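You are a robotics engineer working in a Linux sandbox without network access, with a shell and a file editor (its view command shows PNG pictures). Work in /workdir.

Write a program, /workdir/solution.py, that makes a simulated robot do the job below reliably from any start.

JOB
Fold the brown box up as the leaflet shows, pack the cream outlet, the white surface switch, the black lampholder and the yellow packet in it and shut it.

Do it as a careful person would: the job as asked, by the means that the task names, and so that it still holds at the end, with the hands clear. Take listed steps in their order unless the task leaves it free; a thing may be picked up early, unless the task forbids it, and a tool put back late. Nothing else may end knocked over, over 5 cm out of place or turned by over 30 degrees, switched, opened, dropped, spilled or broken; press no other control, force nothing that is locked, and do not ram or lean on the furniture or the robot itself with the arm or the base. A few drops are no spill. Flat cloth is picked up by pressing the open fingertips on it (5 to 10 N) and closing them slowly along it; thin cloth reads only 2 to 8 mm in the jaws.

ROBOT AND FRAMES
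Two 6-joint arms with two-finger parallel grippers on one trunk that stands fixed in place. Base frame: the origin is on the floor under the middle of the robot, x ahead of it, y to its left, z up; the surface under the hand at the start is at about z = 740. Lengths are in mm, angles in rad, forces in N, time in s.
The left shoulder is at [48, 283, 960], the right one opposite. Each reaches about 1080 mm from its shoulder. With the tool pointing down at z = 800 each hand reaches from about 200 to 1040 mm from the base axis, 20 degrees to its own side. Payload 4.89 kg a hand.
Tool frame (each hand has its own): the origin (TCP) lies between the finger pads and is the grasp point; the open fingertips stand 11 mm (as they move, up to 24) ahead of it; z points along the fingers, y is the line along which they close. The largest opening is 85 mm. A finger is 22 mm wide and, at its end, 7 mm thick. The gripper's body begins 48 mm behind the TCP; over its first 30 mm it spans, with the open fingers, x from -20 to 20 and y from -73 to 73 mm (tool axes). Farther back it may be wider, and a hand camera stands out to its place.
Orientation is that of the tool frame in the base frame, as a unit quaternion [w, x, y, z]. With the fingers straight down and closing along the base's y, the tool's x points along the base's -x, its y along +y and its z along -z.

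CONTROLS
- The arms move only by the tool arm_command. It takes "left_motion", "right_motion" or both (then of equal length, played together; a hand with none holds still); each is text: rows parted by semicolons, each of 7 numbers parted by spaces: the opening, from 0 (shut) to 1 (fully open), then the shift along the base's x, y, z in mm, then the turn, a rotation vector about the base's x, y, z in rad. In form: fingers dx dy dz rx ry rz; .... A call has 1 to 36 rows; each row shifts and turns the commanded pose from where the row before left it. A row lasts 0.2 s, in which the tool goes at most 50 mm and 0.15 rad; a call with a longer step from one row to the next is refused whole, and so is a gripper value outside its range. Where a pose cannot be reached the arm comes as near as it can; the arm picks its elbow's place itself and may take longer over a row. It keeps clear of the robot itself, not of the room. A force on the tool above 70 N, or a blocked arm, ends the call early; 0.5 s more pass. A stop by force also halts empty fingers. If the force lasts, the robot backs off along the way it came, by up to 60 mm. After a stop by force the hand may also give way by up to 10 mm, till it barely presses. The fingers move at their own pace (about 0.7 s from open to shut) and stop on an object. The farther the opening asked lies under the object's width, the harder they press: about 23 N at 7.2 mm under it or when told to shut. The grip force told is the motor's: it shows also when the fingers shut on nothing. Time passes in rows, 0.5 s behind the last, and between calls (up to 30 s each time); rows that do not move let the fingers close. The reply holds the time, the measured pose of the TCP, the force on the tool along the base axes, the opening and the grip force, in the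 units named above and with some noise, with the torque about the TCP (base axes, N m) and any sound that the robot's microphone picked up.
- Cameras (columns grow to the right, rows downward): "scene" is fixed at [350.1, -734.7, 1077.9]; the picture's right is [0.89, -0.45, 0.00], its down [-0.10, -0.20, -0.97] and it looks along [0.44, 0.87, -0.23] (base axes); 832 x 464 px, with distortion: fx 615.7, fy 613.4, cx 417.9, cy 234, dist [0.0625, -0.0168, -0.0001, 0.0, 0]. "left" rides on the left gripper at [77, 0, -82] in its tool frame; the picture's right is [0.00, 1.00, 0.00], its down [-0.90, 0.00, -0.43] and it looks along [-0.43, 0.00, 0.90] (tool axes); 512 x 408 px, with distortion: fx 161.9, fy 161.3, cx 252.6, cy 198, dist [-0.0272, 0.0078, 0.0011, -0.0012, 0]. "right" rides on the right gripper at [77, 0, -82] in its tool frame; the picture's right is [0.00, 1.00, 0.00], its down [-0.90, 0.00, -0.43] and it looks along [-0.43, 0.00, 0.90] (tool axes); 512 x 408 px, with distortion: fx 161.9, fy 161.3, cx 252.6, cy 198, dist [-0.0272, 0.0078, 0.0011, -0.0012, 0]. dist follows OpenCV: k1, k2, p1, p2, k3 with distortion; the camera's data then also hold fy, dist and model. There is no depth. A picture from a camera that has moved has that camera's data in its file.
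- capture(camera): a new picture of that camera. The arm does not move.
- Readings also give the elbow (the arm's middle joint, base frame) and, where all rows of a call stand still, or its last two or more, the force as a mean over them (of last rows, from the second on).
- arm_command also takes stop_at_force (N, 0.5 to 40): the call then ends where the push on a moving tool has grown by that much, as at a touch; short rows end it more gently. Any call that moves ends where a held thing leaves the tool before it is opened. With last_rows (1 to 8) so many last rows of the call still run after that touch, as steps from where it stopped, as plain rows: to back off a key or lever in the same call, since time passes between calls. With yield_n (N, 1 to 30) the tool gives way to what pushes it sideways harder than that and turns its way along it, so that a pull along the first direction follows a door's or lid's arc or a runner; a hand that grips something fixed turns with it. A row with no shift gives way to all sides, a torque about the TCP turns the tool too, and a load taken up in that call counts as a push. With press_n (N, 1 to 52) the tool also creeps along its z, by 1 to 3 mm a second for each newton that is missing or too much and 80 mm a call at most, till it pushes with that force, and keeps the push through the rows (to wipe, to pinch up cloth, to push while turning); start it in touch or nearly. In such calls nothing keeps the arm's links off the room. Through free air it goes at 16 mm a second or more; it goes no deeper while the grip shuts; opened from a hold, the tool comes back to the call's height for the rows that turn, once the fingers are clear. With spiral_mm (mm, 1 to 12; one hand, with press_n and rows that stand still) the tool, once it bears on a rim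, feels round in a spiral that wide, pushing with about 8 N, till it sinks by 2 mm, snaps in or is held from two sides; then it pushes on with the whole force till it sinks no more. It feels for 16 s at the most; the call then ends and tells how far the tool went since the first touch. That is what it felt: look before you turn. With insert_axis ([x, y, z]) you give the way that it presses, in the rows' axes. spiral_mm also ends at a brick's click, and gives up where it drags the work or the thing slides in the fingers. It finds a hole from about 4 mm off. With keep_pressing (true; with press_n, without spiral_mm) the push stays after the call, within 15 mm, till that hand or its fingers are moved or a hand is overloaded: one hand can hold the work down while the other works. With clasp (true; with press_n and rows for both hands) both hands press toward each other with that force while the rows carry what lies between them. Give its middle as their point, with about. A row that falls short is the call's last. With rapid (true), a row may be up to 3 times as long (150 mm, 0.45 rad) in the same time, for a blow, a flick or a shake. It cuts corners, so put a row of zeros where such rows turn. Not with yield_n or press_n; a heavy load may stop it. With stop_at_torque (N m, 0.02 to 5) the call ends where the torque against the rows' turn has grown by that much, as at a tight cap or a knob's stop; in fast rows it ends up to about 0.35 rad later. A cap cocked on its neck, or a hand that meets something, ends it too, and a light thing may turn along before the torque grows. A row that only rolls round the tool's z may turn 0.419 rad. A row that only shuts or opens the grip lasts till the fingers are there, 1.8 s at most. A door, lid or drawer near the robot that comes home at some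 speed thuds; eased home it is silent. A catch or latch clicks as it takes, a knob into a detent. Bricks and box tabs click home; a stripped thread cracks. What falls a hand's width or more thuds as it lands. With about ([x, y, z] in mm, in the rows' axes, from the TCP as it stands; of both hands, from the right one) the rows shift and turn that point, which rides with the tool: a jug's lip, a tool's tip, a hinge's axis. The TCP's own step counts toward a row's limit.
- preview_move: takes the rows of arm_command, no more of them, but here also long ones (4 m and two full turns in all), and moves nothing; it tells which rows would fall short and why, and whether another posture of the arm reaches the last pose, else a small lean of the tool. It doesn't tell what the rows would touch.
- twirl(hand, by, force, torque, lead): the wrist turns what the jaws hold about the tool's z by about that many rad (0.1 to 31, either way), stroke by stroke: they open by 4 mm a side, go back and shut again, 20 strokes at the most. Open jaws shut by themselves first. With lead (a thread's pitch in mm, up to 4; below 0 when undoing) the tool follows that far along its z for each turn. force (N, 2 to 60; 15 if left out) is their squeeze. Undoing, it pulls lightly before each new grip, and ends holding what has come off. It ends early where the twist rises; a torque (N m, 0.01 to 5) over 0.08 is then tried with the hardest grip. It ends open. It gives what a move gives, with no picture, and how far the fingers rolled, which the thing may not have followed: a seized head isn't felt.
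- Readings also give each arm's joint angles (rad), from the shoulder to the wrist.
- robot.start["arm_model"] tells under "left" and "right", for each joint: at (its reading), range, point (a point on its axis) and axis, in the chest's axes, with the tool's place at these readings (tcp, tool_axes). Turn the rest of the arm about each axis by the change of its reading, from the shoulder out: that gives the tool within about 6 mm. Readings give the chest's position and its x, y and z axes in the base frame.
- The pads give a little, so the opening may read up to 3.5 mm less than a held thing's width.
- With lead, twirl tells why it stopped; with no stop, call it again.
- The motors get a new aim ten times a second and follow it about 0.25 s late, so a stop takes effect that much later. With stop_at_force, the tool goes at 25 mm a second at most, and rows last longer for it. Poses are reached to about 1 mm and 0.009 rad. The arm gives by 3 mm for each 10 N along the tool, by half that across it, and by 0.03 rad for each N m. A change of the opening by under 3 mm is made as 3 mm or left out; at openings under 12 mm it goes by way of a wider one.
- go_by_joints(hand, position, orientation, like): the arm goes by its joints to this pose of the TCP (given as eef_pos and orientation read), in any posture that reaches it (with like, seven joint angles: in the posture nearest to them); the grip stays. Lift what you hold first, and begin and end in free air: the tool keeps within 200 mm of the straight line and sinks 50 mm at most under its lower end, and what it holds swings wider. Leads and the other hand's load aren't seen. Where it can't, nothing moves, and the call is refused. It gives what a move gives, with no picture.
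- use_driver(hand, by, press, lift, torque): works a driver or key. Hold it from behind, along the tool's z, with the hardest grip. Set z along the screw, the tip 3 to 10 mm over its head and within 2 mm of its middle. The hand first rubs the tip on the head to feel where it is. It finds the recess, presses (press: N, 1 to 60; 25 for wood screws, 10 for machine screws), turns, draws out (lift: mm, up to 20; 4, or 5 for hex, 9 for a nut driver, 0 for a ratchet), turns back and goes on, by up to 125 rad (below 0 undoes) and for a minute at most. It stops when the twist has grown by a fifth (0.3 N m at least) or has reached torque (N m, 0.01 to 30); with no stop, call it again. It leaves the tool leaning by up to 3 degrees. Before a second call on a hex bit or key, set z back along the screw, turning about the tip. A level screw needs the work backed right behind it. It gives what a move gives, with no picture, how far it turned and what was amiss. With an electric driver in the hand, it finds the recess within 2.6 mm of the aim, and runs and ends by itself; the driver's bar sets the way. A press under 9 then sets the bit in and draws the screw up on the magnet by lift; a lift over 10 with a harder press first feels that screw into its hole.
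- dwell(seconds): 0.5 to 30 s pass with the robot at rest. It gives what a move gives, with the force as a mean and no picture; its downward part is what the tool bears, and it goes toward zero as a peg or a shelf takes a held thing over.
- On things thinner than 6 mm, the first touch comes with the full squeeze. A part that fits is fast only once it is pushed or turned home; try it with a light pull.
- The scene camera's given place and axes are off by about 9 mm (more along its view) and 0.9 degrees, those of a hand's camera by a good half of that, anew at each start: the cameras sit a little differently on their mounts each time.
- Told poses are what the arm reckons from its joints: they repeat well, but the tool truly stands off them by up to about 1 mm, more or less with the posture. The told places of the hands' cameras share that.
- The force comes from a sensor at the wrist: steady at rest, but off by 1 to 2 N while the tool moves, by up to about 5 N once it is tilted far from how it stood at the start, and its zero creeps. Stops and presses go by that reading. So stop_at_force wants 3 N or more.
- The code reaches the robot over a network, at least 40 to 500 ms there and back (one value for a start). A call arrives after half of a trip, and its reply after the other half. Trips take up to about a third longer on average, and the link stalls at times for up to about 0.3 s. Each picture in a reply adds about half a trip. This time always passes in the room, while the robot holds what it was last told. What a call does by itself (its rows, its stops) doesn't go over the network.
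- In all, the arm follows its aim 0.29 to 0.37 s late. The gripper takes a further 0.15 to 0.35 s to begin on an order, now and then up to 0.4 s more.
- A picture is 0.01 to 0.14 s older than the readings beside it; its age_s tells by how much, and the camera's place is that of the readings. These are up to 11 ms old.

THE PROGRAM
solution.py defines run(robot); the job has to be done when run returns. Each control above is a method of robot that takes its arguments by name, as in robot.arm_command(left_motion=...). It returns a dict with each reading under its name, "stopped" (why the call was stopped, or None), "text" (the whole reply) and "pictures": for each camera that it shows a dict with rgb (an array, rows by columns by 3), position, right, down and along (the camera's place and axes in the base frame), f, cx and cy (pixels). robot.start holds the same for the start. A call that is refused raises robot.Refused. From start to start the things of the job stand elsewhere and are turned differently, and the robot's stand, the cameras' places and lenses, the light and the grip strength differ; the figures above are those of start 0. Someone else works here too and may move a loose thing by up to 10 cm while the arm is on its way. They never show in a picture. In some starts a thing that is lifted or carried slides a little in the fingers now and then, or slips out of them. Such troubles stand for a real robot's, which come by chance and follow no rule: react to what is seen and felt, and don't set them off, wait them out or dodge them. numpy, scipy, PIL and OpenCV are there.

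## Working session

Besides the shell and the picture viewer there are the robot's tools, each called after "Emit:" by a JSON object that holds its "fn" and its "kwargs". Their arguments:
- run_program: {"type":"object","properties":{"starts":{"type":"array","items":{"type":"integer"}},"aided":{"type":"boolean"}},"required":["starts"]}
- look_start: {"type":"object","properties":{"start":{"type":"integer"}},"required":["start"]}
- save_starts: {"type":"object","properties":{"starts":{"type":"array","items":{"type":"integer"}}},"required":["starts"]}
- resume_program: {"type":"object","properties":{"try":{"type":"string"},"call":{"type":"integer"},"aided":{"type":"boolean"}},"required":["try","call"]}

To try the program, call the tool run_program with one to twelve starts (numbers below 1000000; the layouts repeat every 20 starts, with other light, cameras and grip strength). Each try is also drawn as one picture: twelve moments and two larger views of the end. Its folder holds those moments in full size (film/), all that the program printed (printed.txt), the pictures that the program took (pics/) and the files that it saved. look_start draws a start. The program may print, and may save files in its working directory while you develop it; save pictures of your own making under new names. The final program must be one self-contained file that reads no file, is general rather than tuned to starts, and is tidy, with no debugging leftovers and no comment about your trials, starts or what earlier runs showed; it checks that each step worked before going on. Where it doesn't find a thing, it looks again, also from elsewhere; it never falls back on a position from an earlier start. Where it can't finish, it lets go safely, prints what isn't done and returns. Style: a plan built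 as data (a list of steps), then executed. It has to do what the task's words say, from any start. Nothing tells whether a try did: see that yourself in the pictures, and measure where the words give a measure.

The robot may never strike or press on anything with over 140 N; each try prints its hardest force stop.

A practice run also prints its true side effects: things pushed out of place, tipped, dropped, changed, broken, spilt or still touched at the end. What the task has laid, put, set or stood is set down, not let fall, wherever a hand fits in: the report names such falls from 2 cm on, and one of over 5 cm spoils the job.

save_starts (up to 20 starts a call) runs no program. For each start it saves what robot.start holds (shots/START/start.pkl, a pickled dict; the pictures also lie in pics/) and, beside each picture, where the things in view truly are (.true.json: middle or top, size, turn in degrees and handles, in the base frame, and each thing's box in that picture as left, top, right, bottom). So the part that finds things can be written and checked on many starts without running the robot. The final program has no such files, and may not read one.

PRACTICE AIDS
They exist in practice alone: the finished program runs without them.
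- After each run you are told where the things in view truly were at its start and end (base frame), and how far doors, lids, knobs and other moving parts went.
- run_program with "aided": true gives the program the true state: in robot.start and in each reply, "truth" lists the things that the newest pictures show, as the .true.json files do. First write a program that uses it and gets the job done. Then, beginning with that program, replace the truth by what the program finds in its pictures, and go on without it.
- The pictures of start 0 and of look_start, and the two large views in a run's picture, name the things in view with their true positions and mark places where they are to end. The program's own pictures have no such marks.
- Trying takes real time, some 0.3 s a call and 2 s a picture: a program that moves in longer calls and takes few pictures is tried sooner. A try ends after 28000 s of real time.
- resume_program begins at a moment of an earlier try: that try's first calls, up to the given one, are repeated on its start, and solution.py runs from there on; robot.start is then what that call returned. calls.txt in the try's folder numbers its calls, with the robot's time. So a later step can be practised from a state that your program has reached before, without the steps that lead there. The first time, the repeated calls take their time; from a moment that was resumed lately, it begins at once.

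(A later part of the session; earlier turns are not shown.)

```bash
cd /workdir && cat src/a_model.py src/b_vision.py
```

```text
"""Fold the brown mailer box, pack four things in it and shut it.

One hand pins the card to the table while the other folds. The card springs back, so each crease
is bent past its mark and held. The hand cameras measure the box before and after every step.

Lengths are in mm, angles in degrees. The box frame lies on the table under the middle of the
box's bottom, with x toward the lid and y to the left.
"""
import re
from collections import namedtuple
from contextlib import suppress

import cv2
import numpy as np
from scipy.ndimage import distance_transform_edt, label, map_coordinates
from scipy.optimize import least_squares
from scipy.spatial.transform import Rotation

TABLE = 740.0
CARD = 2.7
BOARD, BOARD_TOP = np.array([95.0, 110.0]), 10.0
HANDS = ("left", "right")
SIDE = {"left": 1, "right": -1}
OTHER = {"left": "right", "right": "left"}


class Failed(Exception):
    """A step did not have its effect."""


def sin(angle):
    return np.sin(np.radians(angle))


def cos(angle):
    return np.cos(np.radians(angle))


def wrap(angle, period=360):
    return (angle + period / 2) % period - period / 2


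def turn(vector):
    return Rotation.from_rotvec(np.radians(vector)).as_matrix()


def lay(points, place):
    """Takes xy points from a frame at place = (x, y, heading) to the base frame; both broadcast."""
    points, place = np.asarray(points, float), np.asarray(place, float)
    c, s = cos(place[..., 2]), sin(place[..., 2])
    return np.stack([place[..., 0] + c * points[..., 0] - s * points[..., 1],
                     place[..., 1] + s * points[..., 0] + c * points[..., 1]], -1)


def grid(*axes):
    return np.stack(np.meshgrid(*axes, indexing="ij"), -1).reshape(-1, len(axes)).astype(float)


def at_height(xy, z):
    return np.concatenate([xy, np.broadcast_to(np.asarray(z, float), xy.shape[:-1])[..., None]], -1)


# ---------------------------------------------------------------------------------------- the box

Panel = namedtuple("Panel", "parent hinge out outline")


def both_halves(half):
    return half + [(x, -y) for x, y in reversed(half)]


def make_panels():
    """The flat blank: each panel's parent, the middle of its hinge, the way it extends, its outline."""
    panels = {
        "bottom": (None, (81.5, 0), (-1, 0), both_halves([(-81.7, 91.4), (81.5, 91.4)])),
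        "front wall": ("bottom", (-81.7, 0), (-1, 0), both_halves([(-131, 92), (-81.7, 92)])),
        "wall top": ("front wall", (-131, 0), (-1, 0), both_halves([(-137.5, 88.6), (-131, 89.5)])),
        "inner wall": ("wall top", (-137.5, 0), (-1, 0), both_halves(
            [(-184.2, 33), (-187.1, 35), (-187.1, 66), (-184.2, 68), (-184.3, 85.8), (-137.5, 88.6)])),
        "back wall": (None, (81.5, 0), (1, 0), both_halves([(81.5, 92), (130.7, 92)])),
        "lid": ("back wall", (130.7, 0), (1, 0), both_halves([(130.7, 87.5), (283.6, 87.5)])),
        "flap": ("lid", (283.6, 0), (1, 0), both_halves([(283.6, 82.4), (324.8, 70.6)])),
    }
    for hand, s in SIDE.items():
        for name, parent, hinge, out, outline in [
            ("side", "bottom", (0, 91.4), (0, 1), [(-79, 91.4), (-79, 140.2), (79, 140.2), (79, 91.4)]),
            ("front ear", hand + " side", (-78.3, 116), (-1, 0),
             [(-78.3, 94), (-137.8, 94), (-138.1, 128.5), (-117.6, 138.7), (-78.3, 138.3)]),
            ("back ear", hand + " side", (78.3, 116), (1, 0),
             [(78.3, 94), (78.3, 138.2), (114.8, 138.7), (134.9, 128.6), (135, 94)]),
            ("wing", "lid", (210, 87.5), (0, 1), [(137, 87.5), (140.7, 98.4), (151, 109.9), (168.5, 120.9),
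                                                 (182.8, 128), (261.7, 128), (277.6, 87.5)]),
        ]:
            panels[f"{hand} {name}"] = (parent, (hinge[0], s * hinge[1]), (out[0], s * out[1]),
                                        [(x, s * y) for x, y in outline][::s])
    return {name: Panel(p[0], *(np.array(v, float) for v in p[1:])) for name, p in panels.items()}


def edge_samples(outline):
    """Points along a clockwise outline, with their outward normals."""
    points, normals = [], []
    for a, b in zip(outline, np.roll(outline, -1, 0)):
        length = np.linalg.norm(b - a)
        for d in np.arange(4, length - 3.9, 4):
            points.append(a + (b - a) * d / length)
            normals.append(np.array([a[1] - b[1], b[0] - a[0]]) / length)
    return np.array(points), np.array(normals)


PANELS = make_panels()
EDGES = {name: edge_samples(panel.outline) for name, panel in PANELS.items()}
PLACE = ("x", "y", "heading")


def panel_frames(box):
    """For a box (a dict of its place and its hinge angles): each panel's rotation and shift."""
    frames = {None: (turn([0, 0, box["heading"]]), np.array([box["x"], box["y"], TABLE]))}
    for name, panel in PANELS.items():
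        rotation, shift = frames[panel.parent]
        fold = turn(np.array([panel.out[1], -panel.out[0], 0]) * box.get(name, 0))
        pivot = np.array([*panel.hinge, CARD / 2])
        frames[name] = (rotation @ fold, shift + rotation @ (pivot - fold @ pivot))
    return frames


def on_panel(frame, xy, z=CARD / 2):
    return at_height(xy, z) @ frame[0].T + frame[1]


def rim_points(box):
    """Points along the panels' edges, in the box frame."""
    frames = panel_frames({**box, "x": 0, "y": 0, "heading": 0})
    return np.vstack([on_panel(frames[name], points[::4]) for name, (points, _) in EDGES.items()])


def box_points(box):
    """Points on the card and points on the table round it, in the box frame."""
    frames = panel_frames({**box, "x": 0, "y": 0, "heading": 0})
    card = np.vstack([on_panel(frames[name], (points - 3 * normals)[::4])
                      for name, (points, normals) in EDGES.items()])
    ring = grid(np.arange(-220, 360, 16), np.arange(-176, 177, 16))
    hulls = [cv2.convexHull(on_panel(frames[name], panel.outline)[:, :2].astype(np.float32))
             for name, panel in PANELS.items()]
    gap = np.array([-max(cv2.pointPolygonTest(hull, tuple(p), True) for hull in hulls) for p in ring])
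    return card, at_height(ring[(gap > 8) & (gap < 28)], TABLE)


def place_of(box):
    return np.array([box[name] for name in PLACE], float)


# ----------------------------------------------------------------------------------------- seeing

class View:
    """A hand camera's picture. Colours are taken relative to the green table top, which cancels
    the light and the camera's cast. mount is that camera's correction: shift, turn and zoom."""

    def __init__(self, hand, picture, mount):
        self.hand, self.picture, self.mount = hand, picture, mount
        self.eye = np.array(picture["position"], float)
        self.axes = np.array([picture["right"], picture["down"], picture["along"]], float).T
        self.size = picture["rgb"].shape[:2]
        rgb = cv2.GaussianBlur(picture["rgb"].astype(np.float32), (0, 0), 0.7) + 4
        rgb /= self.table_colour(rgb)
        self.light = np.log(rgb[..., 1])
        self.red = np.log(rgb[..., 0]) - self.light
        self.blue = np.log(rgb[..., 2]) - self.light
        self.warm = rgb @ np.float32([0.7, 0.4, -1.1])
        self.table = (self.red < 0.05) & (abs(self.blue + 0.02) < 0.09) & (self.light > -1.0)
        self.card = (self.red > 0.19) & (self.red < 0.5) & (self.blue < -0.09) & (self.blue > -1.15 * self.red)
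        self.bare = self.table | (self.blue > 0.05) & (self.light > -0.7)
        self.dark = (self.light < 0) & ~self.table & ~self.card
        self.cover = np.where(self.card, 1.0, -1.0 * (self.table | (self.light > -0.3)))

    @staticmethod
    def table_colour(rgb):
        log = np.log(rgb[::2, ::2].reshape(-1, 3))
        log = log[(log[:, 1] > np.log(55)) & (log.max(1) < np.log(250)) & (abs(log[:, 2] - log[:, 0]) < 0.4)]
        green = log[:, 1] - 0.75 * log[:, 0] - 0.25 * log[:, 2]
        return np.exp(np.median(log[green > np.percentile(green, 97) - 0.05], 0))

    def camera(self, mount):
        mount = self.mount if mount is None else mount
        focus = np.array([self.picture["f"], self.picture["fy"]]) * (1 + mount[6] / 100)
        return self.eye + self.axes @ mount[:3], self.axes @ turn(mount[3:6]), focus

    def project(self, points, mount=None):
        eye, axes, focus = self.camera(mount)
        local = (points - eye) @ axes
        x, y = (np.clip(local[..., i] / np.maximum(local[..., 2], 5), -8, 8) for i in (0, 1))
        k1, k2, p1, p2, k3 = self.picture["dist"]
        r2 = np.minimum(x * x + y * y, 4.5)
        k = 1 + r2 * (k1 + r2 * (k2 + r2 * k3))
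        bent = np.stack([x * k + 2 * p1 * x * y + p2 * (r2 + 2 * x * x),
                         y * k + 2 * p2 * x * y + p1 * (r2 + 2 * y * y)], -1)
        return bent * focus + (self.picture["cx"], self.picture["cy"])

    def back_project(self, pixels, z):
        eye, axes, focus = self.camera(None)
        matrix = np.array([[focus[0], 0, self.picture["cx"]], [0, focus[1], self.picture["cy"]], [0, 0, 1]])
        rays = cv2.undistortPoints(np.array(pixels, float).reshape(-1, 1, 2), matrix,
                                   np.array(self.picture["dist"], float))[:, 0]
        rays = at_height(rays, 1) @ axes.T
        return eye[:2] + rays[:, :2] * (z - eye[2]) / np.minimum(rays[:, 2:], -0.05)

    @staticmethod
    def read(image, pixels, order=0):
        return map_coordinates(image.astype(np.float32), [pixels[..., 1], pixels[..., 0]], order=order)

    def silhouette(self, box):
        mask = np.zeros(self.size, np.uint8)
        frames = panel_frames(box)
        for name, panel in PANELS.items():
            corners = panel.outline
            ends = np.roll(corners, -1, 0)
            outline = np.linspace(corners, ends, 8, endpoint=False, axis=1).reshape(-1, 2)
            for z in (0, CARD / 2, CARD):
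                pixels = self.project(on_panel(frames[name], outline, z))
                cv2.fillPoly(mask, [np.round(pixels * 8).astype(np.int32)], 1, shift=3)
        return mask

    def find_edges(self, box, reach):
        """Where the box's outline shows against table or floor, within reach pixels of where it is due."""
        frames, mask = panel_frames(box), self.silhouette(box)
        steps = np.arange(-reach - 4, reach + 4.1, 0.5)
        found = []
        for name, (points, normals) in EDGES.items():
            low, high, ahead, along = (self.project(on_panel(frames[name], xy, z)) for xy, z in [
                (points, 0), (points, CARD), (points + normals, 0), (points + normals[:, ::-1] * (1, -1), 0)])
            across = (along - low)[:, ::-1] * (1, -1)
            scale = np.linalg.norm(across, axis=1) + 1e-9
            across /= scale[:, None]
            facing = np.sum((ahead - low) * across, 1)
            across *= np.sign(facing)[:, None]
            upper = np.sum((high - low) * across, 1) > 0
            due = np.where(upper[:, None], high, low)
            line = due[:, None] + across[:, None] * steps[:, None]
            good = (abs(facing) > 0.12 * scale) & (scale > 0.2)
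            good &= (self.read(mask, due + 2.5 * across) + self.read(mask, due + 5 * across)) == 0
            good &= np.all((line[:, [0, -1]] > 1) & (line[:, [0, -1]] < np.array(self.size[::-1]) - 2), (1, 2))
            warm, card, bare = self.read(self.warm, line, 1), self.read(self.card, line), self.read(self.bare, line)
            for i in np.flatnonzero(good):
                fall = (warm[i, 5:-11] - warm[i, 11:-5]) * card[i, 3:-13] * bare[i, 15:-1]
                k = 8 + np.argmax(fall / (1 + 0.03 * abs(steps[8:-8])))
                if fall[k - 8] > 0.07:
                    slope = np.maximum(warm[i, k - 5:k + 4] - warm[i, k - 3:k + 6], 0) ** 2
                    edge = due[i] + across[i] * (slope @ steps[k - 4:k + 5] / slope.sum())
                    found.append((name, [*points[i], CARD * upper[i], *edge, *across[i]]))
        return {name: np.array([row for n, row in found if n == name]) for name in {n for n, _ in found}}


def fit_box(views, box, spread, reaches=(9, 4, 2), calibrate=False):
    """Fits the entries of box named in spread (each with its expected error) to the outlines in the
    views, and with calibrate the cameras' mounts too. Returns the box, each entry's remaining error
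    and the number of outline points that agree."""
    names = list(spread)
    mounts = {view.hand: view.mount for view in views} if calibrate else {}
    start = np.concatenate([[box.get(name, 0) for name in names], [0], *mounts.values()])
    prior = np.concatenate([list(spread.values()), [0.3], *[[8, 8, 12, 1, 1, 1, 0.5]] * len(mounts)])

    def unpack(x):
        return {**box, **dict(zip(names, x))}, dict(zip(mounts, x[len(names) + 1:].reshape(-1, 7)))

    def misfit(x):
        trial, trial_mounts = unpack(x)
        frames = panel_frames(trial)
        errors = [(x - start) / prior * 0.6]
        for view, seen, rows in edges:
            points = np.vstack([on_panel(frames[name], r[:, :2], r[:, 2]) for name, r in seen.items()])
            pixels = view.project(points, trial_mounts.get(view.hand))
            off = np.sum((rows[:, 3:5] - pixels) * rows[:, 5:], 1) - x[len(names)]
            errors.append(np.sign(off) * soft * np.sqrt(np.log1p((off / soft) ** 2)))
        return np.concatenate(errors)

    x = start
    for reach in reaches:
        edges = [(view, view.find_edges(unpack(x)[0], reach)) for view in views]
        edges = [(view, seen, np.vstack(list(seen.values()))) for view, seen in edges if seen]
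        soft = reach / 3
        result = least_squares(misfit, x, x_scale=prior, max_nfev=15)
        x = result.x
        for hand, mount in unpack(x)[1].items():
            mounts[hand][:] = mount
    error = np.sqrt(np.diag(np.linalg.inv(result.jac.T @ result.jac + np.diag(1e-3 / prior ** 2))))
    return unpack(x)[0], dict(zip(names, error)), int(np.sum(abs(result.fun[len(x):]) < 0.75))


def search(views, pattern, colour, start, shift, swing):
    """The place, within shift and swing of start, where colour(view) is high at the pattern's first
    points and low at its second. Returns the match (2 is perfect) and the place."""
    best = np.array(start, float)
    for step, blur in ((20, 4), (7, 2), (3, 1)):
        shifts, swings = (np.arange(-np.ceil(r / s), np.ceil(r / s) + 1) * s
                          for r, s in ((shift, step), (swing, step / 2.5)))
        places = best + grid(shifts, shifts, swings)
        score = np.zeros(len(places))
        for view in views:
            image = cv2.GaussianBlur(colour(view).astype(np.float32), (0, 0), blur)
            for points, sign in zip(pattern, (1, -1)):
                points = points[::step // 7 + 1]
                pixels = view.project(at_height(lay(points[:, :2], places[:, None]), points[:, 2]))
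                score += sign * view.read(image, pixels).mean(1)
        best, shift, swing = places[np.argmax(score)], step, step / 2.5
    return score.max() / len(views), best


def search_box(views, box, starts, shift, swing):
    pattern = box_points(box)
    found = [search(views, pattern, lambda view: view.cover, start, shift, swing) for start in starts]
    x, y, heading = max(found, key=lambda match: match[0])[1]
    return {**box, "x": x, "y": y, "heading": wrap(heading)}


def best_angles(views, box, names):
    """The box with the named hinges set so that its silhouette holds most card and least else.
    Between shapes that look alike, the one nearest to the given box wins."""
    def merit(shape):
        cover = sum(view.cover[view.silhouette(shape) > 0].sum() for view in views)
        return cover - 2 * sum(abs(shape[name] - box[name]) for name in names)

    choices = [[box[name], *range(0, 101, 10 * len(names))] for name in names]
    return max(({**box, **dict(zip(names, angles))} for angles in grid(*choices)), key=merit)


def conflict(views, box):
    """The share of the box's silhouette that shows bare table."""
    masks = [cv2.erode(view.silhouette(box), np.ones((3, 3), np.uint8)) > 0 for view in views]
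    table, card = (sum(getattr(view, name)[mask].sum() for view, mask in zip(views, masks))
                   for name in ("table", "card"))
    return (table + 1) / (table + card + 1)


def find_board(views):
    """The place of the dark board that the things lie on."""
    points = grid(np.arange(-110, 111, 10), np.arange(-125, 126, 10))
    beyond = np.max(abs(points) - BOARD, 1)
    pattern = [at_height(points[(beyond > low) & (beyond < high)], TABLE + BOARD_TOP)
               for low, high in ((-20, -2), (2, 20))]
    return search(views, pattern, lambda view: 1.0 * view.dark - view.table - view.card,
                  (600, -130, 0), 260, 90)
```

```bash
cd /workdir && cat src/c_items.py src/d_arms.py
```

```text
# ------------------------------------------------------------------------------ the things to pack

# rings: half length, half width, height and roundness of the foot and the top of what the masks show.
# width, length: its size where it is gripped. squeeze: how much less the jaws are told. grasp: the fingertips'
# height above its foot. slot: its place in the box. period: the turn after which it looks the same.
Item = namedtuple("Item", "name masks rings width length squeeze grasp slot period", defaults=(180,))


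def pale(view):
    tint = ((view.red > 0.06) | (view.picture["rgb"][..., 0] > 230)) & (view.blue > -0.25)
    return [tint & (view.light - 4 * np.maximum(view.red - 0.19, 0) > level) for level in (-0.15, 0.05, 0.2)]


def yellow(view):
    hue = (view.blue + view.red < -0.1) & (view.light > -0.7)
    glare = (cv2.dilate(np.uint8(hue), np.ones((15, 15))) > 0) & (view.light > 0.3) & ~view.card
    return [hue, hue | glare]


def brass(view):
    """The black lampholder hardly shows on the dark board, but the contact in its middle does.
    Where that glints it looks larger, so its brightest part is tried as well."""
    warm = (view.red - view.blue > 0.45) & (view.light > -0.9)
    patches = label(warm | ~view.dark)[0]
    spots = warm & (np.bincount(patches.ravel())[patches] < 250)
    return [spots, spots & (view.light > cv2.dilate(view.light, np.ones((9, 9))) - 0.6)]


ITEMS = [
    Item("cream outlet", pale, [(38, 28, 0, 0.4), (37, 27, 30, 0.4)], 56, 76, 8, 14, (-24, 32)),
    Item("white surface switch", pale, [(31, 21, 0, 0.4), (30, 20, 25, 0.4)], 42, 62, 8, 12, (-28, -40)),
    Item("black lampholder", brass, [(4, 4, 14, 1), (4, 4, 15, 1)], 35, 35, 8, 14, (46, 30), 1),
    Item("yellow packet", yellow, [(28, 20, 0, 0.05), (28, 20, 22, 0.05)], 40, 56, 3, 9, (40, -38)),
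]
ROUND = np.column_stack([cos(np.arange(7.5, 360, 15)), sin(np.arange(7.5, 360, 15))])


def on_its_side(item):
    """An oblong thing as it is when it stands or leans on its long side. It is then gripped by its ends."""
    (a, b, _, roundness), (_, _, height, _) = item.rings
    return item._replace(rings=[(b + 5, a + 1, 0, roundness), (height / 2 - 1, a - 1, 2 * b, roundness)],
                         width=item.length, length=height, grasp=2 * b - 18)


def fit_item(view, item, outline, floor):
    """Lays the thing's shape into an outline in the picture, from which its shaded sides may be
    missing. Returns the misfit in mm and the place."""
    shape = np.array([at_height(np.sign(ROUND) * abs(ROUND) ** roundness * (a, b), TABLE + floor + z)
                      for a, b, z, roundness in item.rings])
    extent = (outline @ ROUND.T).max(0) + 0.3
    middle = view.back_project(outline.mean(0), shape[-1, 0, 2])[0]
    scale = np.linalg.norm(view.eye - (*middle, shape[-1, 0, 2])) / view.picture["f"]

    def misfit(x):
        foot, top = (view.project(at_height(lay(shape[..., :2], x), shape[..., 2])) @ ROUND.T).max(1)
        return (np.clip(extent, top, np.maximum(foot, top)) - extent) * scale

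    best = min((least_squares(misfit, [*middle, heading], max_nfev=12) for heading in range(5, item.period + 5, 60)),
               key=lambda result: result.cost)
    return np.sqrt(np.mean(best.fun ** 2)), best.x


def outlines(view, item):
    for mask in item.masks(view):
        mask = cv2.morphologyEx(np.uint8(mask), cv2.MORPH_OPEN, np.ones((3, 3)))
        for contour in cv2.findContours(mask, cv2.RETR_EXTERNAL, cv2.CHAIN_APPROX_NONE)[0]:
            yield cv2.convexHull(contour)[:, 0].astype(float)


def spot_item(view, item, near, within):
    """The pose, in the base frame, to grasp the thing in, or None if the view does not show it."""
    best, grasp = 2.2, None
    for outline in outlines(view, item):
        flat = view.back_project(outline, TABLE + 30)
        size = cv2.contourArea(np.float32(flat)) / (4 * np.prod(item.rings[0][:2]))
        if not 0.19 < size < 2.2 or np.linalg.norm(flat.mean(0) - near) > within + 30:
            continue
        around = view.project(at_height(flat.mean(0) + ROUND * (item.width / 2 + 24), TABLE + BOARD_TOP))
        dark, card = (view.read(kind, around).mean() for kind in (view.dark, view.card))
        for floor in {BOARD_TOP if dark > share else CARD * card for share in (0.15, 0.35)}:
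            misfit, (x, y, heading) = fit_item(view, item, outline, floor)
            if misfit < best and np.hypot(x - near[0], y - near[1]) < within:
                best, grasp = misfit, Pose(x, y, floor + item.grasp, wrap(heading, item.period))
    return grasp


# ----------------------------------------------------------------------------------------- moving

# The point between the fingertips, z above the table. With roll 0 the jaws close along y and the
# camera is on the -x side; lean is the angle by which the wrist stands off toward x and y.
Pose = namedtuple("Pose", "x y z roll lean_x lean_y width", defaults=(0, 0, 0, 0))

DOWN = np.diag([-1.0, 1.0, -1.0])
ARM_BASE = {hand: np.array([60.0, 420.0 * s]) for hand, s in SIDE.items()}
SHOULDER, WRIST = 220.0, 266.0
OPEN = 85.0
HOVER, TRAVEL, HIGH = 80.0, 130.0, 334.0


def tool_axes(pose):
    return turn([-pose.lean_y, pose.lean_x, 0]) @ turn([0, 0, pose.roll]) @ DOWN


def tip_ahead(width):
    return np.interp(width, [0, 13, 26, 42, 51, 68, 85], [24, 24.3, 23.8, 22.2, 20.7, 16.8, 10.9])


def tcp(pose):
    return np.array([pose.x, pose.y, TABLE + pose.z]) - tool_axes(pose)[:, 2] * tip_ahead(pose.width)


def wrist_reach(z):
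    """How far from its arm's base a wrist can be at this height above the table."""
    return np.hypot(np.sqrt(780 ** 2 - (z - SHOULDER) ** 2) + 100, 127) - 8


def shifted(pose, place):
    x, y = lay(pose[:2], place)
    lean_x, lean_y = lay(pose[4:6], (0, 0, place[2]))
    return Pose(x, y, pose.z, pose.roll + place[2], lean_x, lean_y, pose.width)


class Arms:
    """Moves the hands through poses that are given in the frame at self.place."""

    def __init__(self, robot):
        self.robot, self.reading, self.place = robot, robot.start, np.zeros(3)
        self.aim = {hand: Pose(0, 0, 0, width=OPEN) for hand in HANDS}
        self.sync(*HANDS)

    def measured(self, hand):
        aim = self.aim[hand]
        axes = Rotation.from_quat(np.roll(self.reading[hand + "_orientation"], -1)).as_matrix()
        slant = np.linalg.norm(axes[:2, 2]) + 1e-9
        lean = -axes[:2, 2] / slant * np.degrees(np.arctan2(slant, -axes[2, 2]))
        upright = turn([lean[1], -lean[0], 0]) @ axes @ DOWN
        roll = aim.roll + wrap(np.degrees(np.arctan2(upright[1, 0], upright[0, 0])) - aim.roll)
        tip = self.reading[hand + "_eef_pos"] + axes[:, 2] * tip_ahead(aim.width) - (0, 0, TABLE)
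        return Pose(*tip, roll, *lean, aim.width)

    def sync(self, *hands):
        self.aim.update({hand: self.measured(hand) for hand in hands})

    def from_base(self, pose):
        return shifted(pose, (*lay(-self.place[:2], (0, 0, -self.place[2])), -self.place[2]))

    def at(self, hand, **changes):
        return self.from_base(self.measured(hand))._replace(**changes)

    def force(self, hand):
        return turn([0, 0, -self.place[2]]) @ self.reading[hand + "_ft_force"]

    def in_base(self, hand, pose):
        """The pose in the base frame, leaning toward the arm's base if it is out of reach upright."""
        pose = shifted(pose, self.place)
        wrist = pose[:3] - tool_axes(pose)[:, 2] * WRIST
        back = ARM_BASE[hand] - wrist[:2]
        excess = np.clip(np.linalg.norm(back) - wrist_reach(wrist[2]), 0, 150)
        lean = pose[4:6] + back / np.linalg.norm(back) * np.degrees(np.arcsin(excess / WRIST))
        return pose._replace(lean_x=lean[0], lean_y=lean[1])

    def fill_in(self, hands, goals, step, swing):
        """The poses, one for each hand and row, on straight lines from the present aims through the goals."""
        way = [[self.aim[hand] for hand in hands]]
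        for goal in goals:
            start = [a._replace(width=b.width) for a, b in zip(way[-1], goal)]
            count = max(max(np.linalg.norm(tcp(b) - tcp(a)) / step, np.linalg.norm(np.subtract(b, a)[3:6]) / swing)
                        for a, b in zip(start, goal))
            line = np.linspace(start, goal, int(count) + 2)[int(start == way[-1]):]
            way += [[Pose(*pose) for pose in poses] for poses in line]
        return way[1:]

    def row(self, hand, pose):
        before, self.aim[hand] = self.aim[hand], pose
        twist = Rotation.from_matrix(tool_axes(pose) @ tool_axes(before).T).as_rotvec()
        return " ".join(f"{v:.5f}" for v in [pose.width / OPEN, *(tcp(pose) - tcp(before)), *twist])

    def move(self, paths, step, swing=7.5, still=0, carrying=False, **options):
        """Runs each hand's list of poses, step mm and swing degrees a row, and then still rows of rest.
        Returns whether it was ended by a touch that was asked for, or by the loss of what is carried."""
        goals = [[self.in_base(hand, pose) for hand, pose in zip(paths, poses)] for poses in zip(*paths.values())]
        way = self.fill_in(paths, goals + goals[-1:] * still, step, swing)
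        while way:
            part, way = way[:36], way[36:]
            motion = {hand + "_motion": ";".join(self.row(hand, poses[i]) for poses in part)
                      for i, hand in enumerate(paths)}
            self.reading = self.robot.arm_command(**motion, **options)
            stop = "an arm would meet the robot" if "would meet" in self.reading["text"] else self.reading["stopped"]
            if stop or "press_n" in options:
                self.sync(*paths)
            if stop and ("as was asked" in stop or carrying and "left the tool" in stop):
                return True
            if stop and "left the tool" not in stop:
                raise Failed(stop)
            if stop:
                row = int(re.search(r"row (\d+)", stop)[1])
                way = self.fill_in(paths, part[min(row, len(part) - 1):] + way, step, swing)
        return False

    def is_at(self, hand, goal, tolerance):
        now, goal = self.measured(hand), self.in_base(hand, goal)
        return np.max(np.abs(np.subtract(now, goal))) < tolerance

    def travel(self, step=44, **goals):
        """Takes one hand or both through free air, each to one pose."""
        for tolerance in (1.5, 3, 3):
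            if all(self.is_at(hand, goal, tolerance) for hand, goal in goals.items()):
                return
            self.sync(*goals)
            self.move({hand: [goal] for hand, goal in goals.items()}, step, still=1)
        if not all(self.is_at(hand, goal, 6) for hand, goal in goals.items()):
            raise Failed("a hand does not get to its place")

    def go(self, hand, *poses, step=44):
        for pose in poses:
            self.travel(step, **{hand: pose})

    def push(self, hand, *poses, step=8, **options):
        """Follows the poses whatever the card does."""
        return self.move({hand: poses}, step, **options)

    def touch(self, hand, pose, force=4, step=2):
        """Goes toward the pose until the hand meets something. Returns whether it did."""
        return self.push(hand, pose, step=step, stop_at_force=force)

    def grip(self, hand, width):
        self.sync(hand)
        self.push(hand, self.at(hand, width=width), step=20, still=5)
        return self.reading[hand + "_grip_width"]

    def let_go(self, hand):
        """Opens the jaws if they are shut on something."""
        width = self.reading[hand + "_grip_width"]
        if self.aim[hand].width < min(width - 1.2, 25):
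            self.grip(hand, min(width + 14, OPEN))

    def press(self, hand, pose, force, **options):
        """Comes down on a surface at the pose and bears on it."""
        self.sync(hand)
        if self.touch(hand, pose._replace(z=pose.z + 10), 8, 5):
            raise Failed("the hand meets something above its place")
        if not self.touch(hand, pose._replace(z=pose.z - 7), 5):
            raise Failed("the hand finds nothing to press on")
        self.push(hand, self.at(hand), still=5, press_n=force, insert_axis=[0, 0, -1], **options)

    def wait(self, seconds):
        self.reading = self.robot.dwell(seconds=seconds)
```

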